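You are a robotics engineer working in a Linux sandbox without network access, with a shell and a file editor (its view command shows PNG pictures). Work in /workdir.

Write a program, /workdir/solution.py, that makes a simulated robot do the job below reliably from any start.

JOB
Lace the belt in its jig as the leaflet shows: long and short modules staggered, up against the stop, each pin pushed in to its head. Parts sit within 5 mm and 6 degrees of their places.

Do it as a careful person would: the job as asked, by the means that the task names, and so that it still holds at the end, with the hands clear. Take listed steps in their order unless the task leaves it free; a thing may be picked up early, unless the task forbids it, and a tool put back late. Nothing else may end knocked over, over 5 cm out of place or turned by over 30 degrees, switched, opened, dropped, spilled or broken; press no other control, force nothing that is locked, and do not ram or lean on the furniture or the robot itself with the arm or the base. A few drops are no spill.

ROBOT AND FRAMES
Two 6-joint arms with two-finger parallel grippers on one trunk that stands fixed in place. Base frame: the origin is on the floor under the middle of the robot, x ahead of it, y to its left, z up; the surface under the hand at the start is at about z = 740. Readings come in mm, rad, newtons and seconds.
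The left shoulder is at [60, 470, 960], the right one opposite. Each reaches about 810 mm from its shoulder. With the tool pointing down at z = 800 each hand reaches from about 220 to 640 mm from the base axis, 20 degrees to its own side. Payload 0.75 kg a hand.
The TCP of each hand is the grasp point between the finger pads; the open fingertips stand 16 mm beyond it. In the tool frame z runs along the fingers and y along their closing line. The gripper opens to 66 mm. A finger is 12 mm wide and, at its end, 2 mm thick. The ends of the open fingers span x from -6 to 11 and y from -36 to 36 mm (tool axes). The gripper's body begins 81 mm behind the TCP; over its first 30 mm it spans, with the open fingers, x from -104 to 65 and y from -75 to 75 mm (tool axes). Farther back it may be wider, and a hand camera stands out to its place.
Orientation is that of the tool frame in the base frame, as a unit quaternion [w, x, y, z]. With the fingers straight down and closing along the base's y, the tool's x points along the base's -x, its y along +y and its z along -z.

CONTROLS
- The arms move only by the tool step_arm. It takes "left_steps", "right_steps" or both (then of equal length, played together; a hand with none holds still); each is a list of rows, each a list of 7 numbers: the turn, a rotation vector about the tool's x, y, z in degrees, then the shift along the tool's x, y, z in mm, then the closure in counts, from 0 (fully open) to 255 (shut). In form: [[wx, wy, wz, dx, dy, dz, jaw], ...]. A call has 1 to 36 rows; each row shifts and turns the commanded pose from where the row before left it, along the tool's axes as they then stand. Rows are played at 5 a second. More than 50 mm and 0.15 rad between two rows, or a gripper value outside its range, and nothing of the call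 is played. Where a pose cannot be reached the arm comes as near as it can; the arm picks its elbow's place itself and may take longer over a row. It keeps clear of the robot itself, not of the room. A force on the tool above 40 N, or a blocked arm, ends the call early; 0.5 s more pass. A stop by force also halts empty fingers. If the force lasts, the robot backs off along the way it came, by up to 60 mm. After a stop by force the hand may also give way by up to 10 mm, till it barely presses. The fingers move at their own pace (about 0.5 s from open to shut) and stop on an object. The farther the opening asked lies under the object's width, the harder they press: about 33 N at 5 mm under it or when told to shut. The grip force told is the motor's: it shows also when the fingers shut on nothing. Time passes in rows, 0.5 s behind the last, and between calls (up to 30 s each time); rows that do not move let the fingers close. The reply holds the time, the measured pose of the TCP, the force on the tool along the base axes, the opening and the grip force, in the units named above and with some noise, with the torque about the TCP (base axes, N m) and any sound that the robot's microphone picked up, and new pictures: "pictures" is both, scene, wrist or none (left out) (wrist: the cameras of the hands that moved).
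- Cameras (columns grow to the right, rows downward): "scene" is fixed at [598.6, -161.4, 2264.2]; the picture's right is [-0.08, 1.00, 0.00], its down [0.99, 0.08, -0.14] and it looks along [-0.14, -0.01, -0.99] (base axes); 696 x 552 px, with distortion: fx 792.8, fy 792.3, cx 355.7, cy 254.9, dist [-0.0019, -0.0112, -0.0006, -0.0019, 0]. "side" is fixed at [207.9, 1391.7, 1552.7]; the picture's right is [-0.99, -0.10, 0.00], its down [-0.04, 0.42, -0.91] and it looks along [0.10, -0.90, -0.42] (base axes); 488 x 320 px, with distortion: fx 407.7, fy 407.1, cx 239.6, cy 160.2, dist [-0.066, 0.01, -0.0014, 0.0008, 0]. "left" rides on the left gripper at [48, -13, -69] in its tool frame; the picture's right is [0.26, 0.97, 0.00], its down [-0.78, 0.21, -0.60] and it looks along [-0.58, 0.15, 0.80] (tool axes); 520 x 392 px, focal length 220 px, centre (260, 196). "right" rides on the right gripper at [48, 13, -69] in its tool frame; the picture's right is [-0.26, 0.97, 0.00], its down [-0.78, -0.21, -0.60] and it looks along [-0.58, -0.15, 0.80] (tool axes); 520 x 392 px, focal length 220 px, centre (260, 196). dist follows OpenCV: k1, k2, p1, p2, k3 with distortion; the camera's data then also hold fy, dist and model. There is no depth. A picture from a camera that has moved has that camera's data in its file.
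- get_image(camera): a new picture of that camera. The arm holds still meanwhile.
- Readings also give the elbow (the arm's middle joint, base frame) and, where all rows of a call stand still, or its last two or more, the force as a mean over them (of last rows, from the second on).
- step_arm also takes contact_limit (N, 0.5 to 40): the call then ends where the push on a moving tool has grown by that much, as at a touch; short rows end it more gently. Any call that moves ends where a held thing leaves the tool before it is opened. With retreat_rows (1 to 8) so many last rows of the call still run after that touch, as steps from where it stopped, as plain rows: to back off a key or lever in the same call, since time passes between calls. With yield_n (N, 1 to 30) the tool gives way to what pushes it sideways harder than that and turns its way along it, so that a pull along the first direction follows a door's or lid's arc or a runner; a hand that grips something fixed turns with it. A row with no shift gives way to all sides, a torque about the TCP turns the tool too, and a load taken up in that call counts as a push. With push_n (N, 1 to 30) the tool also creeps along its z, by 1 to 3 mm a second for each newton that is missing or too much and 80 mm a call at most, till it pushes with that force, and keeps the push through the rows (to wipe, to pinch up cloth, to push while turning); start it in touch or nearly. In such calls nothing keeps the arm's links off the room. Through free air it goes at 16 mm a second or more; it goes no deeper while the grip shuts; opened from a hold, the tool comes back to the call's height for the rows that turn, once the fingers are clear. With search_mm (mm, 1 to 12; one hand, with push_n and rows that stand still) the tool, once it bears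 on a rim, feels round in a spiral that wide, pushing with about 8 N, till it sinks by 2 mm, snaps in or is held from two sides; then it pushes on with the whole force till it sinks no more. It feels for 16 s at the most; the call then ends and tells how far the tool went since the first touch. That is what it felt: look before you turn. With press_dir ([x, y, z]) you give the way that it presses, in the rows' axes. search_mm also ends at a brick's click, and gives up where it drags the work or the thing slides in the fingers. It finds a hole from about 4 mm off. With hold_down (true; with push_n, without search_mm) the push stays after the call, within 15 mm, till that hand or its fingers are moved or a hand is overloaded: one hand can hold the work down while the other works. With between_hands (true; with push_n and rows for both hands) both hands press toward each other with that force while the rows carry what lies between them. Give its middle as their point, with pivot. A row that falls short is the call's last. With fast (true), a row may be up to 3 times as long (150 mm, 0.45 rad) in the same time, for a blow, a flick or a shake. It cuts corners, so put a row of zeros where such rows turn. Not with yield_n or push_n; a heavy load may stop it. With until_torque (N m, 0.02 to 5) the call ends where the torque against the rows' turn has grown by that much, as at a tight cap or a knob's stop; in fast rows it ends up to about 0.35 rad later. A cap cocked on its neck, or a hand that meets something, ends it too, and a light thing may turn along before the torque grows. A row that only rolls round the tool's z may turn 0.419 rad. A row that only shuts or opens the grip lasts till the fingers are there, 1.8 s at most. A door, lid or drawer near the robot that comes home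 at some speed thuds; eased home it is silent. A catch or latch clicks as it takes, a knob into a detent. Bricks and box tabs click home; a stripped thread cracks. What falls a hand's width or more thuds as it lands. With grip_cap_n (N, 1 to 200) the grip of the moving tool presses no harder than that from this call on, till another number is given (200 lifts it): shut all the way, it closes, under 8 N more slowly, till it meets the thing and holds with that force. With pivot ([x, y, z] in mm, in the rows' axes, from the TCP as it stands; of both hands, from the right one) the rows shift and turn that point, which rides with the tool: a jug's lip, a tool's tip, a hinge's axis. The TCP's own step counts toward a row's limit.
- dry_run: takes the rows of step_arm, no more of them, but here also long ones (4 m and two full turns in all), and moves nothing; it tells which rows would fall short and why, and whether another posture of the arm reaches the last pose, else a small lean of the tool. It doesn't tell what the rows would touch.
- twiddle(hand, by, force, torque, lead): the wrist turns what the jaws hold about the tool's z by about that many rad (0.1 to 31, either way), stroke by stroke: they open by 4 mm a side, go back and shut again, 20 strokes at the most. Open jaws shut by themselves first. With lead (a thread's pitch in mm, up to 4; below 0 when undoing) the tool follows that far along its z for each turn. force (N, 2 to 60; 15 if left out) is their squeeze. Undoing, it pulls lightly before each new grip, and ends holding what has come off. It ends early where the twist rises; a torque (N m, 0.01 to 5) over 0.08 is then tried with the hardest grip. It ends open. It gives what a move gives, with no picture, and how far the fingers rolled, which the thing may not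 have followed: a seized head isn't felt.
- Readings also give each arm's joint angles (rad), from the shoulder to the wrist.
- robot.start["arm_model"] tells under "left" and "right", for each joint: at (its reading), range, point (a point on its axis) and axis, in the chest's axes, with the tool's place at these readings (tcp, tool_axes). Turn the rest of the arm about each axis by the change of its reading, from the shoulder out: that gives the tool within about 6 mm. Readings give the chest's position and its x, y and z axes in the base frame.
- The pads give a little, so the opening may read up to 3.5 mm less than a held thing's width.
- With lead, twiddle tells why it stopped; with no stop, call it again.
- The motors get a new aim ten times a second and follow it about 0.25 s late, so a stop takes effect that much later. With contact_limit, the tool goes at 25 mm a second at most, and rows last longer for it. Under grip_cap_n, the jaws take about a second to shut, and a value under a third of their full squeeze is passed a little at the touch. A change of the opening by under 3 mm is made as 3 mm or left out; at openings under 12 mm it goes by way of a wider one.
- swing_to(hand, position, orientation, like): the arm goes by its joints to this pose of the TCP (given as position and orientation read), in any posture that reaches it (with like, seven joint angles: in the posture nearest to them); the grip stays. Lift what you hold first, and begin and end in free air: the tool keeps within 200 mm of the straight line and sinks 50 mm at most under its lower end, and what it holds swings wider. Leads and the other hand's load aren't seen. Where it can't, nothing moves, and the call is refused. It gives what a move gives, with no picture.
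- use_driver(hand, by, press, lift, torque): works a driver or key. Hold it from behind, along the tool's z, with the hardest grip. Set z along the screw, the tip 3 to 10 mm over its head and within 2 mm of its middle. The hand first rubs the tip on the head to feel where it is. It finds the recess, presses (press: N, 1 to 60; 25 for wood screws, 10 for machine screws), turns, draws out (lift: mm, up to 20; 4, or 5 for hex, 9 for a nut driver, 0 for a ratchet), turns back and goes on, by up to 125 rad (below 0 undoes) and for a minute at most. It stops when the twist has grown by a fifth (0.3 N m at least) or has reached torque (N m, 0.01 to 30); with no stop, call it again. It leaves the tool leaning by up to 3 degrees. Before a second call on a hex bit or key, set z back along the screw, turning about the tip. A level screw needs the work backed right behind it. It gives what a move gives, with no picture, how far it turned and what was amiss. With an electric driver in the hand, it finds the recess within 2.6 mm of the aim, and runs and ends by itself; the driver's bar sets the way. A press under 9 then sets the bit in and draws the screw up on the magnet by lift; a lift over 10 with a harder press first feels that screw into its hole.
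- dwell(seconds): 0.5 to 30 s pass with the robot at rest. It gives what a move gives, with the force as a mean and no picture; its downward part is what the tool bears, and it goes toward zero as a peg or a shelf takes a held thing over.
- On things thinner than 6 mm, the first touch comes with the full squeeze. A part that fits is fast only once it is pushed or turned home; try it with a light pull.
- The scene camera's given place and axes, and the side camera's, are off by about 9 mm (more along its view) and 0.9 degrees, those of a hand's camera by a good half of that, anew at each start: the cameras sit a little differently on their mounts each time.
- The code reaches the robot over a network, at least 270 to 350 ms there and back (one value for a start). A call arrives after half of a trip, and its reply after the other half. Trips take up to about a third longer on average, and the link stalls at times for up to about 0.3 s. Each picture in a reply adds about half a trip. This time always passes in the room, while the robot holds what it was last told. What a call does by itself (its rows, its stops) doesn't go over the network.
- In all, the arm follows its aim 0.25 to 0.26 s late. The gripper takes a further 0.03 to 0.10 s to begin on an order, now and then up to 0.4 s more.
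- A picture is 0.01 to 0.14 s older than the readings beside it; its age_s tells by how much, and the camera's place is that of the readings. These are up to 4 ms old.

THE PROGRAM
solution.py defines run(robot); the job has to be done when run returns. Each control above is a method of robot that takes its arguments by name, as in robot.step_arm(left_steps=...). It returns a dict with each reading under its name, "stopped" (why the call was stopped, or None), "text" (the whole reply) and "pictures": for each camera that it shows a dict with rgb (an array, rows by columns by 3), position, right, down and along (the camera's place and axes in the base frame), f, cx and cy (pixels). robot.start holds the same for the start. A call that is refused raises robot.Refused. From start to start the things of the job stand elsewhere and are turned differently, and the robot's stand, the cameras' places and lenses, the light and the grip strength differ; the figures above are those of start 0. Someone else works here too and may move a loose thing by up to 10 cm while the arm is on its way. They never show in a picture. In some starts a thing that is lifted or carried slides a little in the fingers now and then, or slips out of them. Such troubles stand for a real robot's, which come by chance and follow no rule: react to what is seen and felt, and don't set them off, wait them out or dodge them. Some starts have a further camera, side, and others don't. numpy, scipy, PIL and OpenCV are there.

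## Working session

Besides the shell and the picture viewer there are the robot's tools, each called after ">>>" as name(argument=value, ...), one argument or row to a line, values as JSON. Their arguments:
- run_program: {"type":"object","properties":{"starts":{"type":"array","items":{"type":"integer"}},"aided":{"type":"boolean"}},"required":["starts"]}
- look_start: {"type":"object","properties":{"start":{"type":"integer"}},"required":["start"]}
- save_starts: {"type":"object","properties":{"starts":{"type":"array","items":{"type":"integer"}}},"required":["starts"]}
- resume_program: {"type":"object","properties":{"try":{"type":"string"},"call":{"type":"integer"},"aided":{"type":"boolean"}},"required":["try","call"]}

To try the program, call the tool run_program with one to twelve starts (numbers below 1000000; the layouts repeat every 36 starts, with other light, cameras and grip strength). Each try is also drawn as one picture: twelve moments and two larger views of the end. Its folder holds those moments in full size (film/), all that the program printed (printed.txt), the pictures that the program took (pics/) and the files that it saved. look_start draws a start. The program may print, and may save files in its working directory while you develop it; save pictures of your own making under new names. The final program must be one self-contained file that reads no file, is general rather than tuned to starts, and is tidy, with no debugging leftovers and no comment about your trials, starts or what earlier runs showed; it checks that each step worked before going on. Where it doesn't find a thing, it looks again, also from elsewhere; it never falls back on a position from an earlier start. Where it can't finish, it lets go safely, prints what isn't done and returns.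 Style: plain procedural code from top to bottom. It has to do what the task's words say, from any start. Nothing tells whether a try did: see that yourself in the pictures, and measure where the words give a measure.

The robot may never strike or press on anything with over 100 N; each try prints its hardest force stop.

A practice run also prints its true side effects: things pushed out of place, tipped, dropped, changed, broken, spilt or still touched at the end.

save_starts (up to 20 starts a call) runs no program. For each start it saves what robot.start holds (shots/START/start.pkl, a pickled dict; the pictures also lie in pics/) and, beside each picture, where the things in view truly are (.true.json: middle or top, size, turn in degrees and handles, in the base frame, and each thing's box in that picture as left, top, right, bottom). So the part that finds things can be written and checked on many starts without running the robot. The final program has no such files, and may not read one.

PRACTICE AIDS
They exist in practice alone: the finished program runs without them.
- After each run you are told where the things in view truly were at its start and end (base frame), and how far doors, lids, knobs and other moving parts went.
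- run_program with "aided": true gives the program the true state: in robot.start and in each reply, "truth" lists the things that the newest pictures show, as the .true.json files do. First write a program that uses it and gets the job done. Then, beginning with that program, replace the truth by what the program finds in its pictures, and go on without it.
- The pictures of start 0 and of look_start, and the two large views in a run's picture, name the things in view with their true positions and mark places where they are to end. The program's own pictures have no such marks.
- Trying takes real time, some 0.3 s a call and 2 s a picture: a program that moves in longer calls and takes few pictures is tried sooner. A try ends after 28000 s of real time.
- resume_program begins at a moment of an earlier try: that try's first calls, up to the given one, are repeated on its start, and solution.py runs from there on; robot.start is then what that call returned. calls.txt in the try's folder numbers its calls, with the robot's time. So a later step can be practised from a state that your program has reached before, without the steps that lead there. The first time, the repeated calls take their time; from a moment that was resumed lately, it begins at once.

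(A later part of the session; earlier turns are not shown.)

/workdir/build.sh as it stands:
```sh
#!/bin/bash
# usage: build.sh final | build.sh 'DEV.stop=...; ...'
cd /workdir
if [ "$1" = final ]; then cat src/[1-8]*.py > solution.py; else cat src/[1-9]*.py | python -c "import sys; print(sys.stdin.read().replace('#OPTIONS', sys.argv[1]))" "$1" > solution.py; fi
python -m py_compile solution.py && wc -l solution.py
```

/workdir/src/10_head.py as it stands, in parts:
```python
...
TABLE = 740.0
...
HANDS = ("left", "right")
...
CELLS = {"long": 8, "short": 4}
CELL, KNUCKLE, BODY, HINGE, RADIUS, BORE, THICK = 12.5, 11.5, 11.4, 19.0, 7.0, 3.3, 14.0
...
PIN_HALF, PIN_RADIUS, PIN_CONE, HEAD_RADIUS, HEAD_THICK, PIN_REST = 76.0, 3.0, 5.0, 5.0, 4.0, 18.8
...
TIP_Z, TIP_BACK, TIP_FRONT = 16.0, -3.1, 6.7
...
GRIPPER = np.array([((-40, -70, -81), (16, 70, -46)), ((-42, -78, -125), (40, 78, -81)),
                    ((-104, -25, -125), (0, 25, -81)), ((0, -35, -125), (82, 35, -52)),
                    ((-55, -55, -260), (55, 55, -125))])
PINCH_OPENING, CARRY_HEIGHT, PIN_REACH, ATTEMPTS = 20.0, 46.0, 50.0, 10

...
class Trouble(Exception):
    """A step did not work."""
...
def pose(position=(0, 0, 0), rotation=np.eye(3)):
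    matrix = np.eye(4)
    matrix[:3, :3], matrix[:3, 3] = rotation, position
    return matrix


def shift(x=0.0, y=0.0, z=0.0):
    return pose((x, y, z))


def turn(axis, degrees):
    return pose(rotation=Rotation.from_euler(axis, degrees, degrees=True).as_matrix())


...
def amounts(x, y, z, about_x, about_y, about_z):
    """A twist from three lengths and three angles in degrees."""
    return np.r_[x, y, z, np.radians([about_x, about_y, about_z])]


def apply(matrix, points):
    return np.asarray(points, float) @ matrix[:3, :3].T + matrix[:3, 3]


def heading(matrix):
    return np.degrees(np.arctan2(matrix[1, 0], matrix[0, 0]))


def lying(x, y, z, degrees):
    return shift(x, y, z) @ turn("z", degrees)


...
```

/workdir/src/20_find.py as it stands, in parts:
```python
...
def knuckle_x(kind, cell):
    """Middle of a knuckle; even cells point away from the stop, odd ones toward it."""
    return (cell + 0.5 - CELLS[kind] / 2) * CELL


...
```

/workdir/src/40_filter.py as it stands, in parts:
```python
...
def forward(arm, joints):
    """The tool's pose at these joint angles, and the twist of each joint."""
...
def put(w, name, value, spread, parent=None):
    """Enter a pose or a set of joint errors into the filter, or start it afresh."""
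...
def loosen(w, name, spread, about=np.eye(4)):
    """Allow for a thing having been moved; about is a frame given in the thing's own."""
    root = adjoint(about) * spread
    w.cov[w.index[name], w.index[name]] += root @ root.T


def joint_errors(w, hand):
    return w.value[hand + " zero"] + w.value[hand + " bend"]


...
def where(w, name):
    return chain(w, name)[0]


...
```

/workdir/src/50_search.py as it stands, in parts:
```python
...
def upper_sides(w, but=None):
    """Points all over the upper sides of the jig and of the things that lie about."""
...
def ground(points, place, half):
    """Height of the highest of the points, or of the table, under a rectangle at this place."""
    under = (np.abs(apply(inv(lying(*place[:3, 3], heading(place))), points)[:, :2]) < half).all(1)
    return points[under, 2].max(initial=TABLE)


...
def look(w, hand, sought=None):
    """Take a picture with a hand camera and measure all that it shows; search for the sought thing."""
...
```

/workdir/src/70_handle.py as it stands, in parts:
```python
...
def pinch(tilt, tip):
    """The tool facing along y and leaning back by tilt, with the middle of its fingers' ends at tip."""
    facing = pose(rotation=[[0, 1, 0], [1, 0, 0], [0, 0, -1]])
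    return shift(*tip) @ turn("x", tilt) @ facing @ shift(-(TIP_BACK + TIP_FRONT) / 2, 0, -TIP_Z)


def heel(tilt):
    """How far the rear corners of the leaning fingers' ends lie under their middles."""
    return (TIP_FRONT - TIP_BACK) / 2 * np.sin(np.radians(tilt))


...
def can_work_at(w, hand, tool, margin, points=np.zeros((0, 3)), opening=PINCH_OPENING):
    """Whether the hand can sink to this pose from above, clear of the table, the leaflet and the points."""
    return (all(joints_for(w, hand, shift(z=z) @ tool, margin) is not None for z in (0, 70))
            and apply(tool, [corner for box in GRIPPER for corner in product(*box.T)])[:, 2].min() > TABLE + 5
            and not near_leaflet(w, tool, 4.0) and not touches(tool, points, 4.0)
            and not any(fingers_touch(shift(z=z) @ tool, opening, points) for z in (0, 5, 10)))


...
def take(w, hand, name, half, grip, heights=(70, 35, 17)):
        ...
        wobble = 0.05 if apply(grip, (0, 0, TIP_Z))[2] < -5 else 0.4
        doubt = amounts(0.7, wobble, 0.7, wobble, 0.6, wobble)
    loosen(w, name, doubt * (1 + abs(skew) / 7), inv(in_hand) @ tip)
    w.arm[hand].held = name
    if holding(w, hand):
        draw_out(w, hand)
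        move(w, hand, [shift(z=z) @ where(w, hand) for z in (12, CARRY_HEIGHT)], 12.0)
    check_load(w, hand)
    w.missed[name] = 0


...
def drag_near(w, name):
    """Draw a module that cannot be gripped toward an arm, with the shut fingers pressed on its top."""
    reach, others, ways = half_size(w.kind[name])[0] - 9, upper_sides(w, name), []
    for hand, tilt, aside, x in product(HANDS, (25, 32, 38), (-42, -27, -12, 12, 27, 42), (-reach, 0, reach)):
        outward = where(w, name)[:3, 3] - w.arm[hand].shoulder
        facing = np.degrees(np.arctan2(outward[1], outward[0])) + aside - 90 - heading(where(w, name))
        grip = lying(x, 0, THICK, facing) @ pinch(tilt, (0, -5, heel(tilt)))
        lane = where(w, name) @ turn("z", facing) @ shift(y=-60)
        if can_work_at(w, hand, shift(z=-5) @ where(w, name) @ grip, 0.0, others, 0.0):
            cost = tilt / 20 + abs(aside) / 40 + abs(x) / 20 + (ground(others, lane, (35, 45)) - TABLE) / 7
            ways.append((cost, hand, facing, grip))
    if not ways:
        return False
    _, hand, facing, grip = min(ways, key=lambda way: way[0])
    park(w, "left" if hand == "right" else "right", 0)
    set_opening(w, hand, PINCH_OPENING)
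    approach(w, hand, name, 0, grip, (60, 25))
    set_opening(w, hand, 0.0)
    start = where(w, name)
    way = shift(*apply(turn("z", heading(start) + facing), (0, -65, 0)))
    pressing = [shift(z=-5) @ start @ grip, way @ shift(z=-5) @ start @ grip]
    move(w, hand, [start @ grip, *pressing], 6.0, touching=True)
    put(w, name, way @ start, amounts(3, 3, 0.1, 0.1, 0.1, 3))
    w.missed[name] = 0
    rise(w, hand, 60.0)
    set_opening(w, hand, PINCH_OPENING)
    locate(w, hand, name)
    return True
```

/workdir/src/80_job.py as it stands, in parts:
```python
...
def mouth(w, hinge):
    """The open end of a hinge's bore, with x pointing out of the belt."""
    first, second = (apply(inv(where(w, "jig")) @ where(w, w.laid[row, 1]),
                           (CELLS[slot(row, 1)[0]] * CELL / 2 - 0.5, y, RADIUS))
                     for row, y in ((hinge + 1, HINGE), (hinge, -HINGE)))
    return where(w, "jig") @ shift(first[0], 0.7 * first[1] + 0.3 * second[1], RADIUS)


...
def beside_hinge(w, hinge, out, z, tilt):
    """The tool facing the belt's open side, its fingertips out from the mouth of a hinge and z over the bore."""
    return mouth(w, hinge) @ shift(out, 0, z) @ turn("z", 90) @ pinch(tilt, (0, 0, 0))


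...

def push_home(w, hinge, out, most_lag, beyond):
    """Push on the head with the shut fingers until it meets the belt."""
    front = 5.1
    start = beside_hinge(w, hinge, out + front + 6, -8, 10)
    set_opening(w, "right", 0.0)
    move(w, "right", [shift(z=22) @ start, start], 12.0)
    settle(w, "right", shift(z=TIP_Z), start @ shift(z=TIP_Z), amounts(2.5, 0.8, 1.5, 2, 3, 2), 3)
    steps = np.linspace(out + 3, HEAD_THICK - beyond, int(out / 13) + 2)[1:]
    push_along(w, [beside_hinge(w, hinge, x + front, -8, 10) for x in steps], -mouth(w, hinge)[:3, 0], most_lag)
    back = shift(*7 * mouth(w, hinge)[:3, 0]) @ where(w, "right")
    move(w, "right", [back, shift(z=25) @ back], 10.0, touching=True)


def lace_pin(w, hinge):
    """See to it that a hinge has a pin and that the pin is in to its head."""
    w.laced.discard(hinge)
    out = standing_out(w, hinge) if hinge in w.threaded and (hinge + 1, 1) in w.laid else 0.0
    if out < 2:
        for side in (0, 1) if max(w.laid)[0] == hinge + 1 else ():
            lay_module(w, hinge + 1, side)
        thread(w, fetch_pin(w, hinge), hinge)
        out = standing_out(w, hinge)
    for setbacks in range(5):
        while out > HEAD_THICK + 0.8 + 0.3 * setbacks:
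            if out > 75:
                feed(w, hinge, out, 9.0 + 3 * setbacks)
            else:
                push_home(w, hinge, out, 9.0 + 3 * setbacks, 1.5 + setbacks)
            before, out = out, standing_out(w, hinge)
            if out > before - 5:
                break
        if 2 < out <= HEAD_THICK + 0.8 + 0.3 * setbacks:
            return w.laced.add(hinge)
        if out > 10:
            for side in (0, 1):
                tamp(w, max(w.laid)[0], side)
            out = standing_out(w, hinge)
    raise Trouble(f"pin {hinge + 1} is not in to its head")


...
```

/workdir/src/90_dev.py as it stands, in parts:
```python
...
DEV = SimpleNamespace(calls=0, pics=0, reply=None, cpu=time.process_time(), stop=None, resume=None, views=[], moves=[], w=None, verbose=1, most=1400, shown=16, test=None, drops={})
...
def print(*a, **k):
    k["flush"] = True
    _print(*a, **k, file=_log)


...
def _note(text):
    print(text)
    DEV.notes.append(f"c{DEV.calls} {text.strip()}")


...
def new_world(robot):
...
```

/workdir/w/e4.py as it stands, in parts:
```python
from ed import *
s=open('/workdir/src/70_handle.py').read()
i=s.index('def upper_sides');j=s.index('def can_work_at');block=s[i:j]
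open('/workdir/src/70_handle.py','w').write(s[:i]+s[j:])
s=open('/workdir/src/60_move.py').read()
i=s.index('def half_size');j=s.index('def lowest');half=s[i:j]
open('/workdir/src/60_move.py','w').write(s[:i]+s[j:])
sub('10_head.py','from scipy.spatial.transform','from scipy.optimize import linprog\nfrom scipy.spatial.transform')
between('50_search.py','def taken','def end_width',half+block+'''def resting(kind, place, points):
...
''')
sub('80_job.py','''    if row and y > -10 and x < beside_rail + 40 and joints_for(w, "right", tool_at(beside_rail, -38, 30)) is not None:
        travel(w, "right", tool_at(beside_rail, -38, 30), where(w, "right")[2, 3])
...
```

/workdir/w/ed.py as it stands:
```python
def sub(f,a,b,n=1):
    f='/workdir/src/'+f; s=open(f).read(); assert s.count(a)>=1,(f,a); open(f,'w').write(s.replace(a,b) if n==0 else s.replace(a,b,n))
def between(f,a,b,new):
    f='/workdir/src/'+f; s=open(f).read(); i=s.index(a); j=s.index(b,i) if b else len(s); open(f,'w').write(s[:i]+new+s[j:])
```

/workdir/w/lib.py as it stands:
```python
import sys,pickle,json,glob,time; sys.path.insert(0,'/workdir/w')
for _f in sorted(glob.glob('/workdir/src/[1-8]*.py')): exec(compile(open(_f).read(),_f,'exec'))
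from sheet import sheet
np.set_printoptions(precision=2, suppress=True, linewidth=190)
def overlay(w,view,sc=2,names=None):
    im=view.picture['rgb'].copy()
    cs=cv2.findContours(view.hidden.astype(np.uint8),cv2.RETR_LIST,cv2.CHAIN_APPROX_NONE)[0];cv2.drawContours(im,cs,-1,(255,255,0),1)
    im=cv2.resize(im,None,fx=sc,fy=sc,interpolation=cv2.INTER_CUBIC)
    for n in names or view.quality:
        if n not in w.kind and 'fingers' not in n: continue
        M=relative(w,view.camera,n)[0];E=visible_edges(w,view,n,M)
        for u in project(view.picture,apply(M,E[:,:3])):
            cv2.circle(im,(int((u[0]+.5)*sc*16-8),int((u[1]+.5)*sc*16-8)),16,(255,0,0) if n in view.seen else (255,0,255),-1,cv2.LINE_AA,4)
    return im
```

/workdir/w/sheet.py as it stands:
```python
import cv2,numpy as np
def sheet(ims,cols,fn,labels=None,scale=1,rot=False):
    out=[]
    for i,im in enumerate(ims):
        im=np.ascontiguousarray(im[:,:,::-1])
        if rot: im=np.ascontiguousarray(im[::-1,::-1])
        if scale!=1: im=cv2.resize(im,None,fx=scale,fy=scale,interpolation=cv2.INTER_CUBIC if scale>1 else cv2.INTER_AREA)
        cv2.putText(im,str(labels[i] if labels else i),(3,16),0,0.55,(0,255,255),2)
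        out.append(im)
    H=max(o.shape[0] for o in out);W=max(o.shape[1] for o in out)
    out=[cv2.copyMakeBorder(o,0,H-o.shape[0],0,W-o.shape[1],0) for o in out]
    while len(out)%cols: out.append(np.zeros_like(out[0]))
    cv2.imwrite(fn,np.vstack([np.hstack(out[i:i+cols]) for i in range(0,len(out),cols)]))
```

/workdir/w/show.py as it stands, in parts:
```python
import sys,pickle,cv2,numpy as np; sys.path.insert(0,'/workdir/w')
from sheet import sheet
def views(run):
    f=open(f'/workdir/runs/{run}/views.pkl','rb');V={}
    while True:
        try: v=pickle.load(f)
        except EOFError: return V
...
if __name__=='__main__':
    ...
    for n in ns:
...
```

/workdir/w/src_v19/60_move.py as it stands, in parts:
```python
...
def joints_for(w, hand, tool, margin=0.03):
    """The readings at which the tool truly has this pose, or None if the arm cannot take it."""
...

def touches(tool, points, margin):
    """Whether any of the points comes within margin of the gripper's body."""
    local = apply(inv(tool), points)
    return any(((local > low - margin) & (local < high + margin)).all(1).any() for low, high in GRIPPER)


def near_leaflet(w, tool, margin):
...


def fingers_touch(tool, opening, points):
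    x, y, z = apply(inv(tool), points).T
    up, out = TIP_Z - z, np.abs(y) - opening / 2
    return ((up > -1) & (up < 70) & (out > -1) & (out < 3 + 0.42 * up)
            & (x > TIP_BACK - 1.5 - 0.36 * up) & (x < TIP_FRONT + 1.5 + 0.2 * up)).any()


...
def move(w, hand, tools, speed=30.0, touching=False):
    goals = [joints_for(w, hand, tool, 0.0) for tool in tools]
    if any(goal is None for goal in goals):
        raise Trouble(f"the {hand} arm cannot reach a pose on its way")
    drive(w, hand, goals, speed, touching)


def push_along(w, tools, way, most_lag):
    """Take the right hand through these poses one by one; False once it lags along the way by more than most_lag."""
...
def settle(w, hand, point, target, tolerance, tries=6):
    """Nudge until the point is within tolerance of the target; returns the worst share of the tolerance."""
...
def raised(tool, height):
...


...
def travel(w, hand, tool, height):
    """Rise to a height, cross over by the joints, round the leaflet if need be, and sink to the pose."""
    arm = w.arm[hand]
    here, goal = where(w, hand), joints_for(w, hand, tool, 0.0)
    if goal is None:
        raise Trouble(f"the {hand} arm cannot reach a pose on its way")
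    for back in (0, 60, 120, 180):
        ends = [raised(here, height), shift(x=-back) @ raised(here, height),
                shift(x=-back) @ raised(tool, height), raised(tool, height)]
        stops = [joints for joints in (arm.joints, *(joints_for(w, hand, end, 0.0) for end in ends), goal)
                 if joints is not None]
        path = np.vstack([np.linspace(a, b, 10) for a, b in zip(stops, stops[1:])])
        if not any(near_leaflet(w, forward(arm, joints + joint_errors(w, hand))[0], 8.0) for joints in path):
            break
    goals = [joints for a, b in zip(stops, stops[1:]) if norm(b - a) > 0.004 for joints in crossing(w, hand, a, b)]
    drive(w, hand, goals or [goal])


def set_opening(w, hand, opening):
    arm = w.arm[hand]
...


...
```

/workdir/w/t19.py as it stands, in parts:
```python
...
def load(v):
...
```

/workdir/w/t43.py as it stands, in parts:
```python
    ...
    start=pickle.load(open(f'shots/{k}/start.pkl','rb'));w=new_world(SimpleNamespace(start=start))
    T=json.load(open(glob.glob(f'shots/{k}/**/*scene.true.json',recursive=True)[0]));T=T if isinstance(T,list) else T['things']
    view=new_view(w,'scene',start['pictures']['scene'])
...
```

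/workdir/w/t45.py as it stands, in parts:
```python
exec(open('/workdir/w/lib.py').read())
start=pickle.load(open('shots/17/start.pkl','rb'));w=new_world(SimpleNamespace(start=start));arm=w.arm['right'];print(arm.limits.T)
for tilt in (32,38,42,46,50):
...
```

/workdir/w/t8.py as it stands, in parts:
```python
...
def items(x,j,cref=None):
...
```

View /workdir/w/a.png

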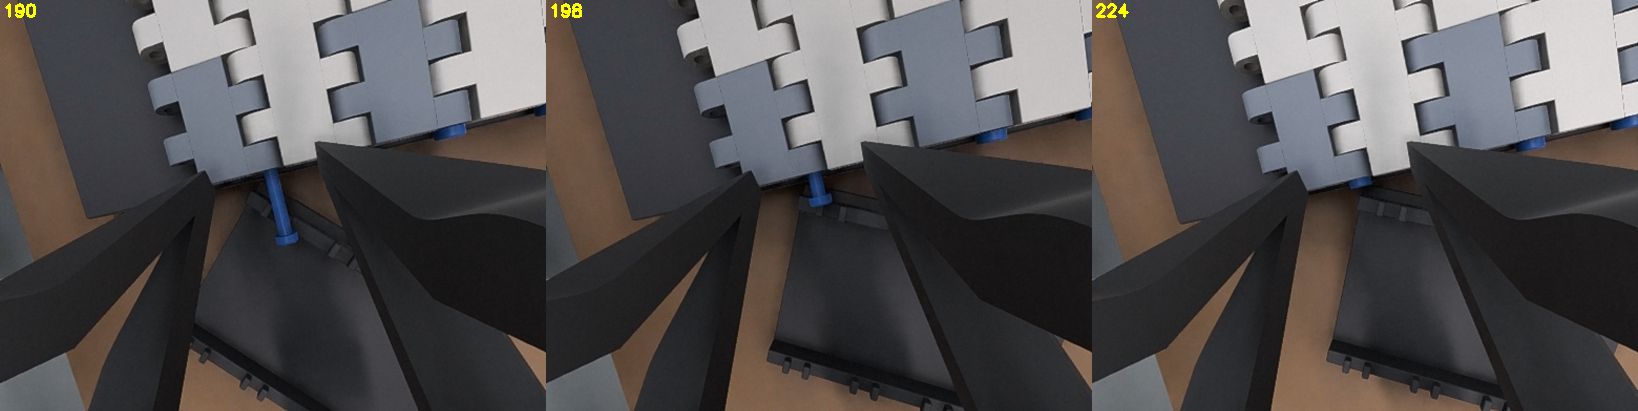

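```bash
cd /workdir/w; python - <<'E'
from ed import *
between('80_job.py','def push_home(','def lace_pin(','''def push_home(w, hinge, out, most_lag, beyond, z):
    """Push on the head with the shut fingers, their tips z over the bore, until it meets the belt."""
    front = 5.1
    start = beside_hinge(w, hinge, out + front + 6, z, 10)
    set_opening(w, "right", 0.0)
    move(w, "right", [shift(z=22) @ start, start], 12.0)
    settle(w, "right", shift(z=TIP_Z), start @ shift(z=TIP_Z), amounts(2.5, 0.8, 1.2, 2, 3, 2), 3)
    steps = np.linspace(out + 3, HEAD_THICK - beyond, int(out / 13) + 2)[1:]
    push_along(w, [beside_hinge(w, hinge, x + front, z, 10) for x in steps], -mouth(w, hinge)[:3, 0], most_lag)
    back = shift(*7 * mouth(w, hinge)[:3, 0]) @ where(w, "right")
    move(w, "right", [back, shift(z=25) @ back], 10.0, touching=True)


''')
sub('80_job.py','9.0 + 3 * setbacks, 1.5 + setbacks)','9.0 + 3 * setbacks, 1.5 + setbacks, (-3, -1, -6, 0, -8)[setbacks])')
between('70_handle.py','''    reach, others, ways = half_size''','''    if not ways:''','''    kind, place, others, ways = w.kind[name], where(w, name), upper_sides(w, name), []
    spots = [(knuckle_x(kind, cell), y) for cell in range(CELLS[kind]) for y in (0, 14 if cell % 2 else -14)]
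    for hand, tilt, aside, (x, y) in product(HANDS, (25, 32, 38, 42, 45), (-40, -25, -10, 10, 25, 40), spots):
        outward = place[:3, 3] - w.arm[hand].shoulder
        facing = np.degrees(np.arctan2(outward[1], outward[0])) + aside - 90 - heading(place)
        grip = lying(x, y, THICK, facing) @ pinch(tilt, (0, 3, heel(tilt)))
        if can_work_at(w, hand, shift(z=-4) @ place @ grip, 0.0, others, 0.0):
            in_lane = ground(others, place @ turn("z", facing) @ shift(y=-60), (35, 45)) - TABLE
            limit = joints_for(w, hand, place @ grip, 0.0)[1] - w.arm[hand].limits[1, 1]
            cost = tilt / 20 + abs(aside) / 40 + abs(x) / 20 + abs(y) / 10 + in_lane / 7 + 60 * max(limit + 0.05, 0)
            ways.append((cost, hand, facing, grip))
''')
sub('70_handle.py','''    pressing = [shift(z=-5) @ start @ grip, way @ shift(z=-5) @ start @ grip]
    move(w, hand, [start @ grip, *pressing], 6.0, touching=True)
''','''    move(w, hand, [shift(z=4) @ start @ grip], 6.0)
    settle(w, hand, shift(z=TIP_Z), shift(z=4) @ start @ grip @ shift(z=TIP_Z), amounts(2, 2, 2, 2, 2, 3), 3)
    move(w, hand, [shift(z=-4) @ start @ grip, way @ shift(z=-6) @ start @ grip], 6.0, touching=True)
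''')
E
cd ..; cat > w/t46.py <<'E'
# how far can a module be dragged from; and how often a moved one lies farther
exec(open('/workdir/w/lib.py').read())
rng=np.random.default_rng(0);D=[]
for k in range(36):
    T=json.load(open(glob.glob(f'shots/{k}/**/*scene.true.json',recursive=True)[0]));T=T if isinstance(T,list) else T['things']
    for t in T:
        if 'module' in t['name']:
            a=rng.uniform(0,6.28,200);r=rng.uniform(50,100,200);p=np.array(t['centre'][:2])+np.c_[r*np.cos(a),r*np.sin(a)]
            D+=list(np.minimum(norm(p-(60,470),axis=1),norm(p-(60,-470),axis=1)))
D=np.array(D);print([(d,round((D>d).mean()*100,2)) for d in (700,720,730,740,750,760,770)])
start=pickle.load(open('shots/17/start.pkl','rb'));w=new_world(SimpleNamespace(start=start));put(w,'jig',lying(530,-200,758,-90),np.zeros(6));w.kind['jig']='jig'
class Go(Exception): pass
def park(*a): raise Go
for kind in ('short','long'):
  row=[]
  for yaw in (-90,-60,-30,0,30,60):
    best=0
    for r in range(720,800,5):
        put(w,'m',lying(60+r*np.cos(.54),-470+r*np.sin(.54),740,yaw),np.zeros(6));w.kind['m']=kind;t0=time.time()
        try: drag_near(w,'m');break
        except Go: best=r
    row.append(best)
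  print(kind,row,time.time()-t0)
E
python w/t46.py
```

```text
[(700, np.float64(3.92)), (720, np.float64(2.36)), (730, np.float64(1.73)), (740, np.float64(1.18)), (750, np.float64(0.71)), (760, np.float64(0.41)), (770, np.float64(0.19))]
short [745, 745, 750, 755, 750, 745] 0.04505562782287598
long [760, 745, 765, 775, 775, 770] 0.06273698806762695
```

```bash
cd /workdir; grep "^== lay (4, 1)" runs/029_start17/log.txt | head -2; grep "^== pin (3" runs/029_start110/log.txt | head -2; c=$(grep -m1 "^== lay (4, 1)" runs/029_start17/log.txt | sed 's/.*call \([0-9]*\).*/\1/'); cp runs/029_start17/state_$c.pkl w/s.pkl; ./build.sh 'DEV.resume="/workdir/w/s.pkl"'
```

```text
== lay (4, 1) call 532 t=0 cpu=67
== lay (4, 1) call 533 t=1259.6 cpu=70
== pin (3,) call 717 t=0 cpu=72
== pin (3,) call 875 t=2135.8 cpu=78
1960 solution.py
```

>>> resume_program(
  try="029_start17",
  call=532,
  aided=true,
)

```text
start 17: the program ran to its end; ended at 3120 s after 586 calls; force stops 0; side effects: none; picture: runs/030_start17/film.png
truly, at the start (base frame, mm): long belt module middle [346.0, 143.0, 747.0], turned -112.0 degrees; short belt module middle [288.0, 44.0, 747.0], turned 82.0 degrees; long belt module middle [256.0, -89.0, 747.0], turned -105.0 degrees; short belt module middle [507.0, 238.0, 747.0], turned 168.0 degrees; hinge pin middle [409.0, -669.0, 759.0], turned -68.0 degrees; long belt module middle [384.0, 2.0, 747.0], turned -91.0 degrees; short belt module middle [375.0, -113.0, 747.0], turned -79.0 degrees; hinge pin middle [445.0, -654.0, 759.0], turned -68.0 degrees; long belt module middle [505.0, 110.0, 747.0], turned -86.0 degrees; short belt module middle [457.0, 15.0, 747.0], turned -86.0 degrees; hinge pin middle [480.0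, -639.0, 759.0], turned -68.0 degrees; long belt module middle [479.0, -87.0, 747.0], turned 88.0 degrees; short belt module middle [607.0, -109.0, 747.0], turned 19.0 degrees; hinge pin middle [515.0, -625.0, 759.0], turned -68.0 degrees
truly, at the end (base frame, mm): long belt module middle [391.0, -299.0, 765.0], turned -90.0 degrees; short belt module middle [467.0, -224.0, 765.0], turned -90.0 degrees; long belt module middle [504.0, -249.0, 765.0], turned 90.0 degrees; short belt module middle [392.0, -224.0, 765.0], turned 90.0 degrees; hinge pin middle [408.0, -668.0, 759.0], turned -67.0 degrees; long belt module middle [429.0, -249.0, 765.0], turned -90.0 degrees; short belt module middle [504.0, -324.0, 765.0], turned 90.0 degrees; hinge pin middle [410.0, -276.0, 764.0], turned -90.0 degrees; long belt module middle [354.0, -249.0, 765.0], turned -90.0 degrees; short belt module middle [429.0, -324.0, 765.0], turned -90.0 degrees; hinge pin middle [448.0, -277.0, 764.0], turned -90.0 degrees; long belt module middle [466.0, -299.0, 765.0], turned 90.0 degrees; short belt module middle [685.0, -90.0, 747.0], turned 39.0 degrees; hinge pin middle [485.0, -277.0, 764.0], turned -90.0 degrees; belt leaflet middle [778.0, -339.0, 873.0], turned -88.0 degrees
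NOTES
  c532 drag short 1 [703.4 -94.6 740. ]
  c547 dragged True [701.7 -94.4 740. ] -157
  c547 drag short 1 [701.7 -94.4 740. ]
  c561 dragged True [703.  -93.7 740. ] -157
  c561 drag short 1 [703.  -93.7 740. ]
  c574 dragged True [698.7 -96.3 740. ] -154
  c574 drag short 1 [698.7 -96.3 740. ]
  c587 dragged True [696.4 -97.2 740. ] -151
  c587 MISHAP no short module was found within reach
  c591 drag short 1 [ 693.1 -101.6  740. ]
  c606 dragged True [697.3 -97.2 740. ] -151
  c606 drag short 1 [697.3 -97.2 740. ]
  c619 dragged True [694.  -98.6 740. ] -150
  c619 drag short 1 [694.  -98.6 740. ]
  c632 dragged True [ 690.5 -100.6  740. ] -148
  c632 drag short 1 [ 690.5 -100.6  740. ]
  91
OUTS {}
END calls 1118 pics 254 real 825s cpu 227s laid 9 laced 3 zero [ 11.1  -1.4   1.9 -65.   -8.4 -54.9] [ 20.6  27.9 -47.9 -62.6  17.8 -27.4]
```

```bash
cd /workdir; head -12 runs/030_start17/log.txt | cut -c1-150; python - <<'E'
exec(open('/workdir/w/lib.py').read())
M=pickle.load(open('runs/030_start17/moves.pkl','rb'))
for m in M[:11]: print(m[0],m[1][0],'goal',m[3][-1],'miss',((m[4]-m[3][-1])*1e3).round(),m[8])
from show import views
V=views('030_start17');print(list(V)[:4])
for n in list(V)[:3]: print([(t['name'],t['centre']) for t in V[n]['truth'] if t['centre'][0]>650])
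E
python w/show.py 030_start17 $(python -c "
import sys;sys.path.insert(0,'w');from show import views;print(','.join(map(str,list(views('030_start17'))[:3])))") 1.05
```

```text
== lay (4, 0) call 532 t=0 cpu=0
   belt 0L[-1.   0.4 -0.1] 0R[-1.5  0.3 -0.1] 1L[-0.9  0.8 -0.1] 1R[-1.5  0.9 -0. ] 2L[-1.3  1.3 -0.2] 2R[-1.7  1.4 -0.2] 3L[-0.9  2.1 -0.1] 3R[-1.3  
== lay (4, 1) call 532 t=0 cpu=0
  drag short 1 [703.4 -94.6 740. ]
  look 135 c538 r locate/approach short 1 at [703.4 -94.6 740. ] -160.2 slope -0.0 o=19.4 | s1=96
  look 136 c540 r locate/approach short 1 at [703.2 -94.8 740. ] -160.1 slope -0.0 o=19.4 | s1=98
  spot short 1 True [ 701.7  -94.4  740.     0.     0.  -157. ]
  look 137 c547 r locate/drag_near short 1 at [701.7 -94.4 740. ] -157.0 slope -0.0 o=20.2 | s1=99
  dragged True [701.7 -94.4 740. ] -157
  drag short 1 [701.7 -94.4 740. ]
  look 138 c551 r locate/approach short 1 at [700.7 -95.1 740. ] -157.4 slope -0.0 o=20.2 | s1=98
  look 139 c553 r locate/approach short 1 at [700.8 -95.1 740. ] -157.1 slope -0.0 o=20.2 | s1=98
533 l goal [-0.02 -0.15  2.21  0.06  1.09  0.03] miss [-2.  1. -1. -5.  5. -6.] [-0.7, 0.1, -0.3]
536 r goal [ 0.57  1.06  0.8  -0.25  0.54 -2.65] miss [  2. -10.  28.  -4.  -8.   6.] [-1.6, -0.7, -0.1]
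539 r goal [ 0.57  1.13  0.79 -0.29  0.49 -2.6 ] miss [ 2.  3. -5. -2.  4. -1.] [0.2, 0.9, 0.2]
542 r goal [ 0.57  1.17  0.78 -0.32  0.46 -2.58] miss [ -2.  -5.   3.   9.  10. -11.] [-2.7, -2.0, 0.7]
544 r goal [ 0.6   0.95  1.28 -0.85  0.24 -2.  ] miss [  8.  -8.  -7.  -9. -10.  18.] [0.1, 1.7, 6.8]
545 r goal [ 0.61  0.82  1.29 -0.57  0.31 -2.28] miss [-1.  1. -0.  5. -5. -6.] [0.3, 0.5, -1.0]
549 r goal [ 0.57  1.05  0.81 -0.25  0.53 -2.65] miss [ 2. -0.  5.  4. -1.  1.] [-1.5, -0.8, -0.2]
552 r goal [ 0.57  1.11  0.82 -0.31  0.48 -2.59] miss [-1. -4. -4.  7.  4. -7.] [1.8, 0.3, -0.7]
555 r goal [ 0.57  1.15  0.8  -0.32  0.45 -2.57] miss [ 0.  1. -1.  0.  9.  4.] [-1.1, -0.6, -0.6]
556 r goal [ 0.57  1.16  0.8  -0.33  0.44 -2.57] miss [ 0. -1. -8.  0. 13.  0.] [-3.9, -2.5, 0.7]
558 r goal [ 0.6   0.94  1.3  -0.88  0.23 -1.97] miss [  9. -11.  -4.  -0. -13.   6.] [1.8, 3.2, 3.2]
[135, 136, 137, 138]
[('short belt module', [700.0, -87.0, 747.0]), ('belt leaflet', [766.0, -366.0, 873.0])]
[('short belt module', [700.0, -87.0, 747.0]), ('belt leaflet', [766.0, -366.0, 873.0])]
[('short belt module', [698.0, -88.0, 747.0]), ('belt leaflet', [766.0, -366.0, 873.0])]
```

View /workdir/w/a.png

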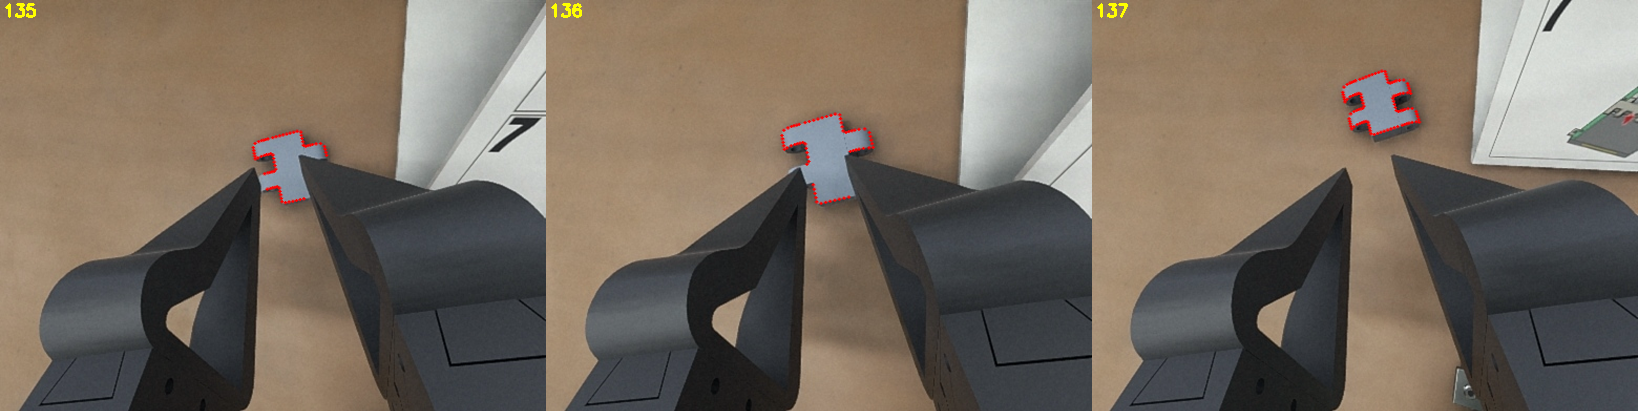

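```bash
cd /workdir; python - <<'E'
exec(open('/workdir/w/lib.py').read())
M=pickle.load(open('runs/030_start17/moves.pkl','rb'));w=SimpleNamespace(**pickle.load(open('w/s.pkl','rb'))[0]);arm=w.arm['right'];e=joint_errors(w,'right')
m=M[4];print([round(apply(forward(arm,j+e)[0],(0,0,16))[2],1) for j in np.linspace(m[3][0],m[3][1],9)])
from show import views
for run in ('030_start17','029_start17'):
  V=views(run);prev=None
  for n,v in V.items():
    L=[t['centre'] for t in v['truth'] or [] if 'leaflet' in t['name']]
    if L and L[0]!=prev: print(n,L[0],end='; ');prev=L[0]
  print()
P=apply(where(w,'jig'),w.leaflet);print(P[0],P[27],P[-28],P[-1])
for m in M[:60]:
    if m[1]=='right':
        path=np.vstack([np.linspace(a,b,10) for a,b in zip([m[2],*m[3]],m[3])])
        d=[next((g for g in (-20,-10,-5,0,5,10,20) if near_leaflet(w,forward(arm,j+e)[0],g)),99) for j in path]
        if min(d)<20: print(m[0],min(d),len(m[3]),end=' | ')
E
grep -n "look 14[5-9]\|look 150\|search" runs/030_start17/log.txt | head -8 | cut -c1-50
```

```text
[np.float64(752.5), np.float64(752.4), np.float64(752.5), np.float64(752.5), np.float64(752.4), np.float64(752.2), np.float64(751.9), np.float64(751.2), np.float64(750.3)]
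135 [766.0, -366.0, 873.0]; 147 [776.0, -343.0, 873.0]; 183 [778.0, -339.0, 873.0]; 
1 [766.0, -366.0, 873.0]; 135 [770.0, -358.0, 873.0]; 137 [774.0, -351.0, 873.0]; 
[ 687.42 -595.58  739.7 ] [ 835.85 -590.02 1009.74] [ 670.59 -162.58  740.03] [ 819.02 -157.02 1010.07]
24:  look 145 c580 r locate/approach short 1 at [6
26:  look 146 c587 r locate/drag_near short 1 at [
30:  search ['short'] missing [0] {'short 1': [693
32:  look 147 c597 r locate/approach short 1 at [6
33:  look 148 c599 r locate/approach short 1 at [6
35:  look 149 c606 r locate/drag_near short 1 at [
38:  look 150 c610 r locate/approach short 1 at [6
57:  search ['short'] missing [0] {'short 1': [691
```

```bash
cd /workdir; sed -n '/^== lay (4, 1)/,$p' runs/029_start17/log.txt | grep -v "^==\|belt" | head -14 | cut -c1-130; python - <<'E'
exec(open('/workdir/w/lib.py').read())
M=pickle.load(open('runs/030_start17/moves.pkl','rb'));w=SimpleNamespace(**pickle.load(open('w/s.pkl','rb'))[0]);arm=w.arm['right'];e=joint_errors(w,'right')
for m in M:
    if 586<=m[0]<=597: print(m[0],m[1][0],[forward(arm,j+e)[0][:3,3].round().tolist() for j in [m[2],*m[3]]] if m[1]=='right' else '',m[8])
E
```

```text
  drag short 1 [703.4 -94.6 740. ]
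  dragged False [703.4 -94.6 740. ] -160
Mishap: no short module was found within reach.
  search ['short'] missing [0] {'short 1': [699.0, -97.0]}
  drag short 1 [698.9 -97.1 740. ]
  look 135 c542 r locate/approach short 1 at [702.7 -95.2 740. ] -160.1 slope -0.0 o=19.4 | s1=96
  look 136 c544 r locate/approach short 1 at [702.8 -95.1 740. ] -160.1 slope -0.0 o=19.4 | s1=100
Mishap: the right arm cannot reach a pose on its way.
  drag short 1 [702.8 -95.1 740. ]
  dragged False [702.8 -95.1 740. ] -160
Mishap: no short module was found within reach.
  search ['short'] missing [0] {'short 1': [700.0, -96.0]}
  drag short 1 [699.9 -96.4 740. ]
  look 137 c557 r locate/approach short 1 at [702.8 -95.2 740. ] -160.2 slope -0.0 o=20.2 | s1=98
588 l  [0.6, -1.0, 0.4]
590 r [[615.0, -124.0, 836.0], [615.0, -124.0, 870.0], [657.0, -328.0, 884.0], [626.0, -519.0, 896.0], [537.0, -672.0, 906.0], [412.0, -772.0, 914.0], [277.0, -815.0, 921.0], [153.0, -806.0, 926.0], [59.0, -760.0, 930.0]] [0.2, -0.7, 0.9]
592 l  [1.4, 0.6, 1.0]
595 r [[59.0, -761.0, 931.0], [162.0, -823.0, 931.0], [301.0, -839.0, 926.0], [452.0, -796.0, 915.0], [590.0, -689.0, 899.0], [688.0, -525.0, 879.0], [722.0, -323.0, 856.0], [680.0, -110.0, 830.0], [680.0, -110.0, 828.0]] [-1.8, -2.5, 0.7]
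```

```bash
cd /workdir/w; python - <<'E'
from ed import *
between('60_move.py','def touches(','def fingers_touch(','''def touches(tool, points, margin, boxes=GRIPPER):
    """Whether any of the points comes within margin of the gripper's body."""
    local = apply(inv(tool), points)
    return any(((local > low - margin) & (local < high + margin)).all(1).any() for low, high in boxes)


def near_leaflet(w, tool, margin):
    return "jig" in w.kind and touches(inv(where(w, "jig")) @ tool, w.leaflet, margin, [*GRIPPER, FINGERS])


''')
between('60_move.py','''    """Rise to a height, cross over''','''    goals = [joints for a, b in zip(stops''','''    """Rise to a height, cross over by the joints, drawn in where the leaflet is in the way, and sink to the pose."""
    arm, goal = w.arm[hand], joints_for(w, hand, tool, 0.0)
    if goal is None:
        raise Trouble(f"the {hand} arm cannot reach a pose on its way")
    up, over = (joints_for(w, hand, raised(end, height), 0.0) for end in (where(w, hand), tool))
    up, over = arm.joints if up is None else up, goal if over is None else over
    for share in (0, 0.15, 0.3, 0.5, 0.75, 1):
        drawn_in = [joints + share * np.r_[0, FOLDED - joints[1:5], 0] for joints in (up, over)]
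        path = np.linspace(*drawn_in, 16) + joint_errors(w, hand)
        if not any(near_leaflet(w, forward(arm, joints)[0], 22.0) for joints in path):
            break
    stops = [arm.joints, up, *drawn_in, over, goal]
''')
sub('10_head.py','''PINCH_OPENING, CARRY''','''FINGERS = np.array([(-14, -36, -46), (12, 36, TIP_Z)])
# Shoulder, elbow, forearm and wrist of an arm that is drawn in.
FOLDED = np.array([-0.15, 2.2, 0.0, 1.1])
PINCH_OPENING, CARRY''')
between('70_handle.py','''    way = shift(*apply(turn("z", heading(start) + facing), (0, -65, 0)))''','''    w.missed[name] = 0
    rise''','''    inward, tip = apply(turn("z", heading(start) + facing), (0, -1, 0)), shift(z=TIP_Z)
    move(w, hand, [shift(z=5) @ start @ grip], 6.0)
    settle(w, hand, tip, shift(z=5) @ start @ grip @ tip, amounts(2, 2, 2, 2, 2, 3), 3)
    pressing = [shift(*way * inward - (0, 0, depth)) @ start @ grip for way, depth in ((0, 3), (5, 7), (15, 13), (65, 13))]
    move(w, hand, [tool for tool in pressing if joints_for(w, hand, tool, 0.0) is not None], 6.0, touching=True)
    put(w, name, shift(*65 * inward) @ start, amounts(3, 3, 0.1, 0.1, 0.1, 3))
''')
sub('70_handle.py','''    pressing = [shift(*way * inward - (0, 0, depth)) @ start @ grip for way, depth in ((0, 3), (5, 7), (15, 13), (65, 13))]
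''','''    pressing = [shift(*way * inward - (0, 0, depth)) @ start @ grip
                for way, depth in ((0, 3), (5, 7), (15, 13), (65, 13))]
''')
sub('60_move.py','''    if any(goal is None for goal in goals):''','''    if not goals or any(goal is None for goal in goals):''')
E
cd ..; ./build.sh 'DEV.resume="/workdir/w/s.pkl";DEV.most=800;DEV.shown=12'
```

```text
1964 solution.py
```

>>> resume_program(
  try="029_start17",
  call=532,
  aided=true,
)

```text
start 17: the program ran to its end; ended at 1648 s after 106 calls; force stops 0; side effects: none; picture: runs/031_start17/film.png
truly, at the start (base frame, mm): long belt module middle [346.0, 143.0, 747.0], turned -112.0 degrees; short belt module middle [288.0, 44.0, 747.0], turned 82.0 degrees; long belt module middle [256.0, -89.0, 747.0], turned -105.0 degrees; short belt module middle [507.0, 238.0, 747.0], turned 168.0 degrees; hinge pin middle [409.0, -669.0, 759.0], turned -68.0 degrees; long belt module middle [384.0, 2.0, 747.0], turned -91.0 degrees; short belt module middle [375.0, -113.0, 747.0], turned -79.0 degrees; hinge pin middle [445.0, -654.0, 759.0], turned -68.0 degrees; long belt module middle [505.0, 110.0, 747.0], turned -86.0 degrees; short belt module middle [457.0, 15.0, 747.0], turned -86.0 degrees; hinge pin middle [480.0, -639.0, 759.0], turned -68.0 degrees; long belt module middle [479.0, -87.0, 747.0], turned 88.0 degrees; short belt module middle [607.0, -109.0, 747.0], turned 19.0 degrees; hinge pin middle [515.0, -625.0, 759.0], turned -68.0 degrees
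truly, at the end (base frame, mm): long belt module middle [391.0, -299.0, 765.0], turned -90.0 degrees; short belt module middle [467.0, -224.0, 765.0], turned -90.0 degrees; long belt module middle [504.0, -249.0, 765.0], turned 90.0 degrees; short belt module middle [392.0, -224.0, 765.0], turned 90.0 degrees; hinge pin middle [408.0, -668.0, 759.0], turned -67.0 degrees; long belt module middle [429.0, -249.0, 765.0], turned -90.0 degrees; short belt module middle [504.0, -324.0, 765.0], turned 90.0 degrees; hinge pin middle [410.0, -276.0, 764.0], turned -90.0 degrees; long belt module middle [354.0, -249.0, 765.0], turned -90.0 degrees; short belt module middle [429.0, -324.0, 765.0], turned -90.0 degrees; hinge pin middle [448.0, -277.0, 764.0], turned -90.0 degrees; long belt module middle [466.0, -299.0, 765.0], turned 90.0 degrees; short belt module middle [710.0, -81.0, 747.0], turned 24.0 degrees; hinge pin middle [485.0, -277.0, 764.0], turned -90.0 degrees
NOTES
  c532 drag short 1 [703.4 -94.6 740. ]
  c548 dragged True [700.4 -94.9 740. ] -158
  c548 drag short 1 [700.4 -94.9 740. ]
  c561 dragged True [703.5 -93.3 740. ] -158
  c561 drag short 1 [703.5 -93.3 740. ]
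  c574 dragged True [705.2 -92.7 740. ] -158
  c574 drag short 1 [705.2 -92.7 740. ]
  c588 dragged True [708.5 -91.  740. ] -158
  c588 MISHAP no short module was found within reach
  c593 drag short 1 [705.3 -94.8 740. ]
  c608 dragged True [711.6 -90.4 740. ] -158
  c608 drag short 1 [711.6 -90.4 740. ]
  41
OUTS {}
END calls 638 pics 152 real 239s cpu 85s laid 9 laced 3 zero [ 11.3  -1.    2.  -64.8  -9.1 -54.3] [ 20.6  28.1 -48.2 -62.6  17.9 -27.9]
```

```bash
cd /workdir; cat > w/extra.py <<'E'
_mv = move
def move(w, hand, tools, speed=30.0, touching=False):
    if sys._getframe(1).f_code.co_name == "drag_near" and touching:
        for t in tools:
            _mv(w, hand, [t], speed, touching)
            loosen(w, "short 1", amounts(3, 3, 0, 0, 0, 3))
            look(w, hand)
            _note(f"tip in module {apply(inv(where(w, 'short 1')) @ where(w, hand), (TIP_BACK, 0, TIP_Z))} goal z {apply(t, (TIP_BACK, 0, TIP_Z))[2]:.1f} at {where(w, 'short 1')[:2, 3]} F {DEV.reply['right_force']}")
        raise Halt
    _mv(w, hand, tools, speed, touching)
DEV.resume="/workdir/w/s.pkl"
E
./build.sh "$(cat w/extra.py)"
```

```text
1974 solution.py
```

>>> resume_program(
  try="029_start17",
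  call=532,
  aided=true,
)

```text
start 17: the program ran to its end; ended at 1283 s after 12 calls; force stops 0; side effects: none; picture: runs/032_start17/film.png
truly, at the start (base frame, mm): long belt module middle [346.0, 143.0, 747.0], turned -112.0 degrees; short belt module middle [288.0, 44.0, 747.0], turned 82.0 degrees; long belt module middle [256.0, -89.0, 747.0], turned -105.0 degrees; short belt module middle [507.0, 238.0, 747.0], turned 168.0 degrees; hinge pin middle [409.0, -669.0, 759.0], turned -68.0 degrees; long belt module middle [384.0, 2.0, 747.0], turned -91.0 degrees; short belt module middle [375.0, -113.0, 747.0], turned -79.0 degrees; hinge pin middle [445.0, -654.0, 759.0], turned -68.0 degrees; long belt module middle [505.0, 110.0, 747.0], turned -86.0 degrees; short belt module middle [457.0, 15.0, 747.0], turned -86.0 degrees; hinge pin middle [480.0, -639.0, 759.0], turned -68.0 degrees; long belt module middle [479.0, -87.0, 747.0], turned 88.0 degrees; short belt module middle [607.0, -109.0, 747.0], turned 19.0 degrees; hinge pin middle [515.0, -625.0, 759.0], turned -68.0 degrees
truly, at the end (base frame, mm): long belt module middle [391.0, -299.0, 765.0], turned -90.0 degrees; short belt module middle [467.0, -224.0, 765.0], turned -90.0 degrees; long belt module middle [504.0, -249.0, 765.0], turned 90.0 degrees; short belt module middle [392.0, -224.0, 765.0], turned 90.0 degrees; hinge pin middle [408.0, -668.0, 759.0], turned -67.0 degrees; long belt module middle [429.0, -249.0, 765.0], turned -90.0 degrees; short belt module middle [504.0, -324.0, 765.0], turned 90.0 degrees; long belt module middle [354.0, -249.0, 765.0], turned -90.0 degrees; short belt module middle [429.0, -324.0, 765.0], turned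 -90.0 degrees; hinge pin middle [448.0, -277.0, 764.0], turned -90.0 degrees; long belt module middle [466.0, -299.0, 765.0], turned 90.0 degrees; short belt module middle [700.0, -87.0, 747.0], turned 20.0 degrees; hinge pin middle [485.0, -277.0, 764.0], turned -90.0 degrees; belt leaflet middle [766.0, -366.0, 873.0], turned -87.0 degrees
CRASH =True)
    ~~~~^^^^^^^^^^^^^^^^^^^^^^^^^^^^^^^^^^^^^^^^^^^^^^^^^^^^^^^^^^^^^^^^^^^^^^^^^^^^^^^^^^^^^^^^^^^^^^^^^^^^^^^^
  File "solution.py", line 1970, in move
    _note(f"tip in module {apply(inv(where(w, 'short 1')) @ where(w, hand), (TIP_BACK, 0, TIP_Z))} goal z {apply(t, (TIP_BACK, 0, TIP_Z))[2]:.1f} at {where(w, 'short 1')[:2, 3]} F {DEV.reply['right_force']}")
                                                                                                                                                                                     ~~~~~~~~~^^^^^^^^^^^^^^^
KeyError: 'right_force'

NOTES
  c532 drag short 1 [703.4 -94.6 740. ]
  1
OUTS {}
END calls 544 pics 137 real 15s cpu 4s laid 9 laced 3 zero [ 11.4  -0.9   2.3 -64.6  -9.6 -54. ] [ 20.6  28.2 -48.4 -62.6  18.1 -28.1]
```

```bash
cd /workdir; python w/show.py 032_start17 137,138,139,140 2 170,380,70,260
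```

```text
Traceback (most recent call last):
  File "/workdir/w/show.py", line 13, in <module>
    v=V[n];im=cv2.resize(v['picture']['rgb'],None,fx=sc,fy=sc,interpolation=cv2.INTER_CUBIC)
      ~^^^
KeyError: 138
```

View /workdir/w/a.png

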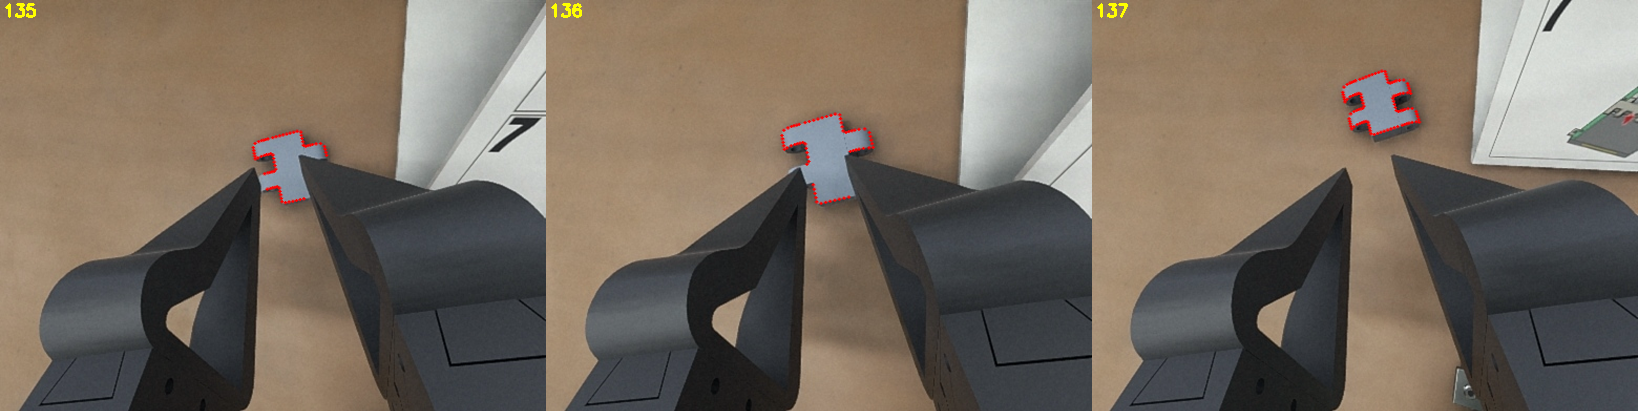

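```bash
cd /workdir; sed -i "s/{DEV.reply\['right_force'\]}/{DEV.moves[-1][8]}/" w/extra.py; ./build.sh "$(cat w/extra.py)"
```

```text
1974 solution.py
```

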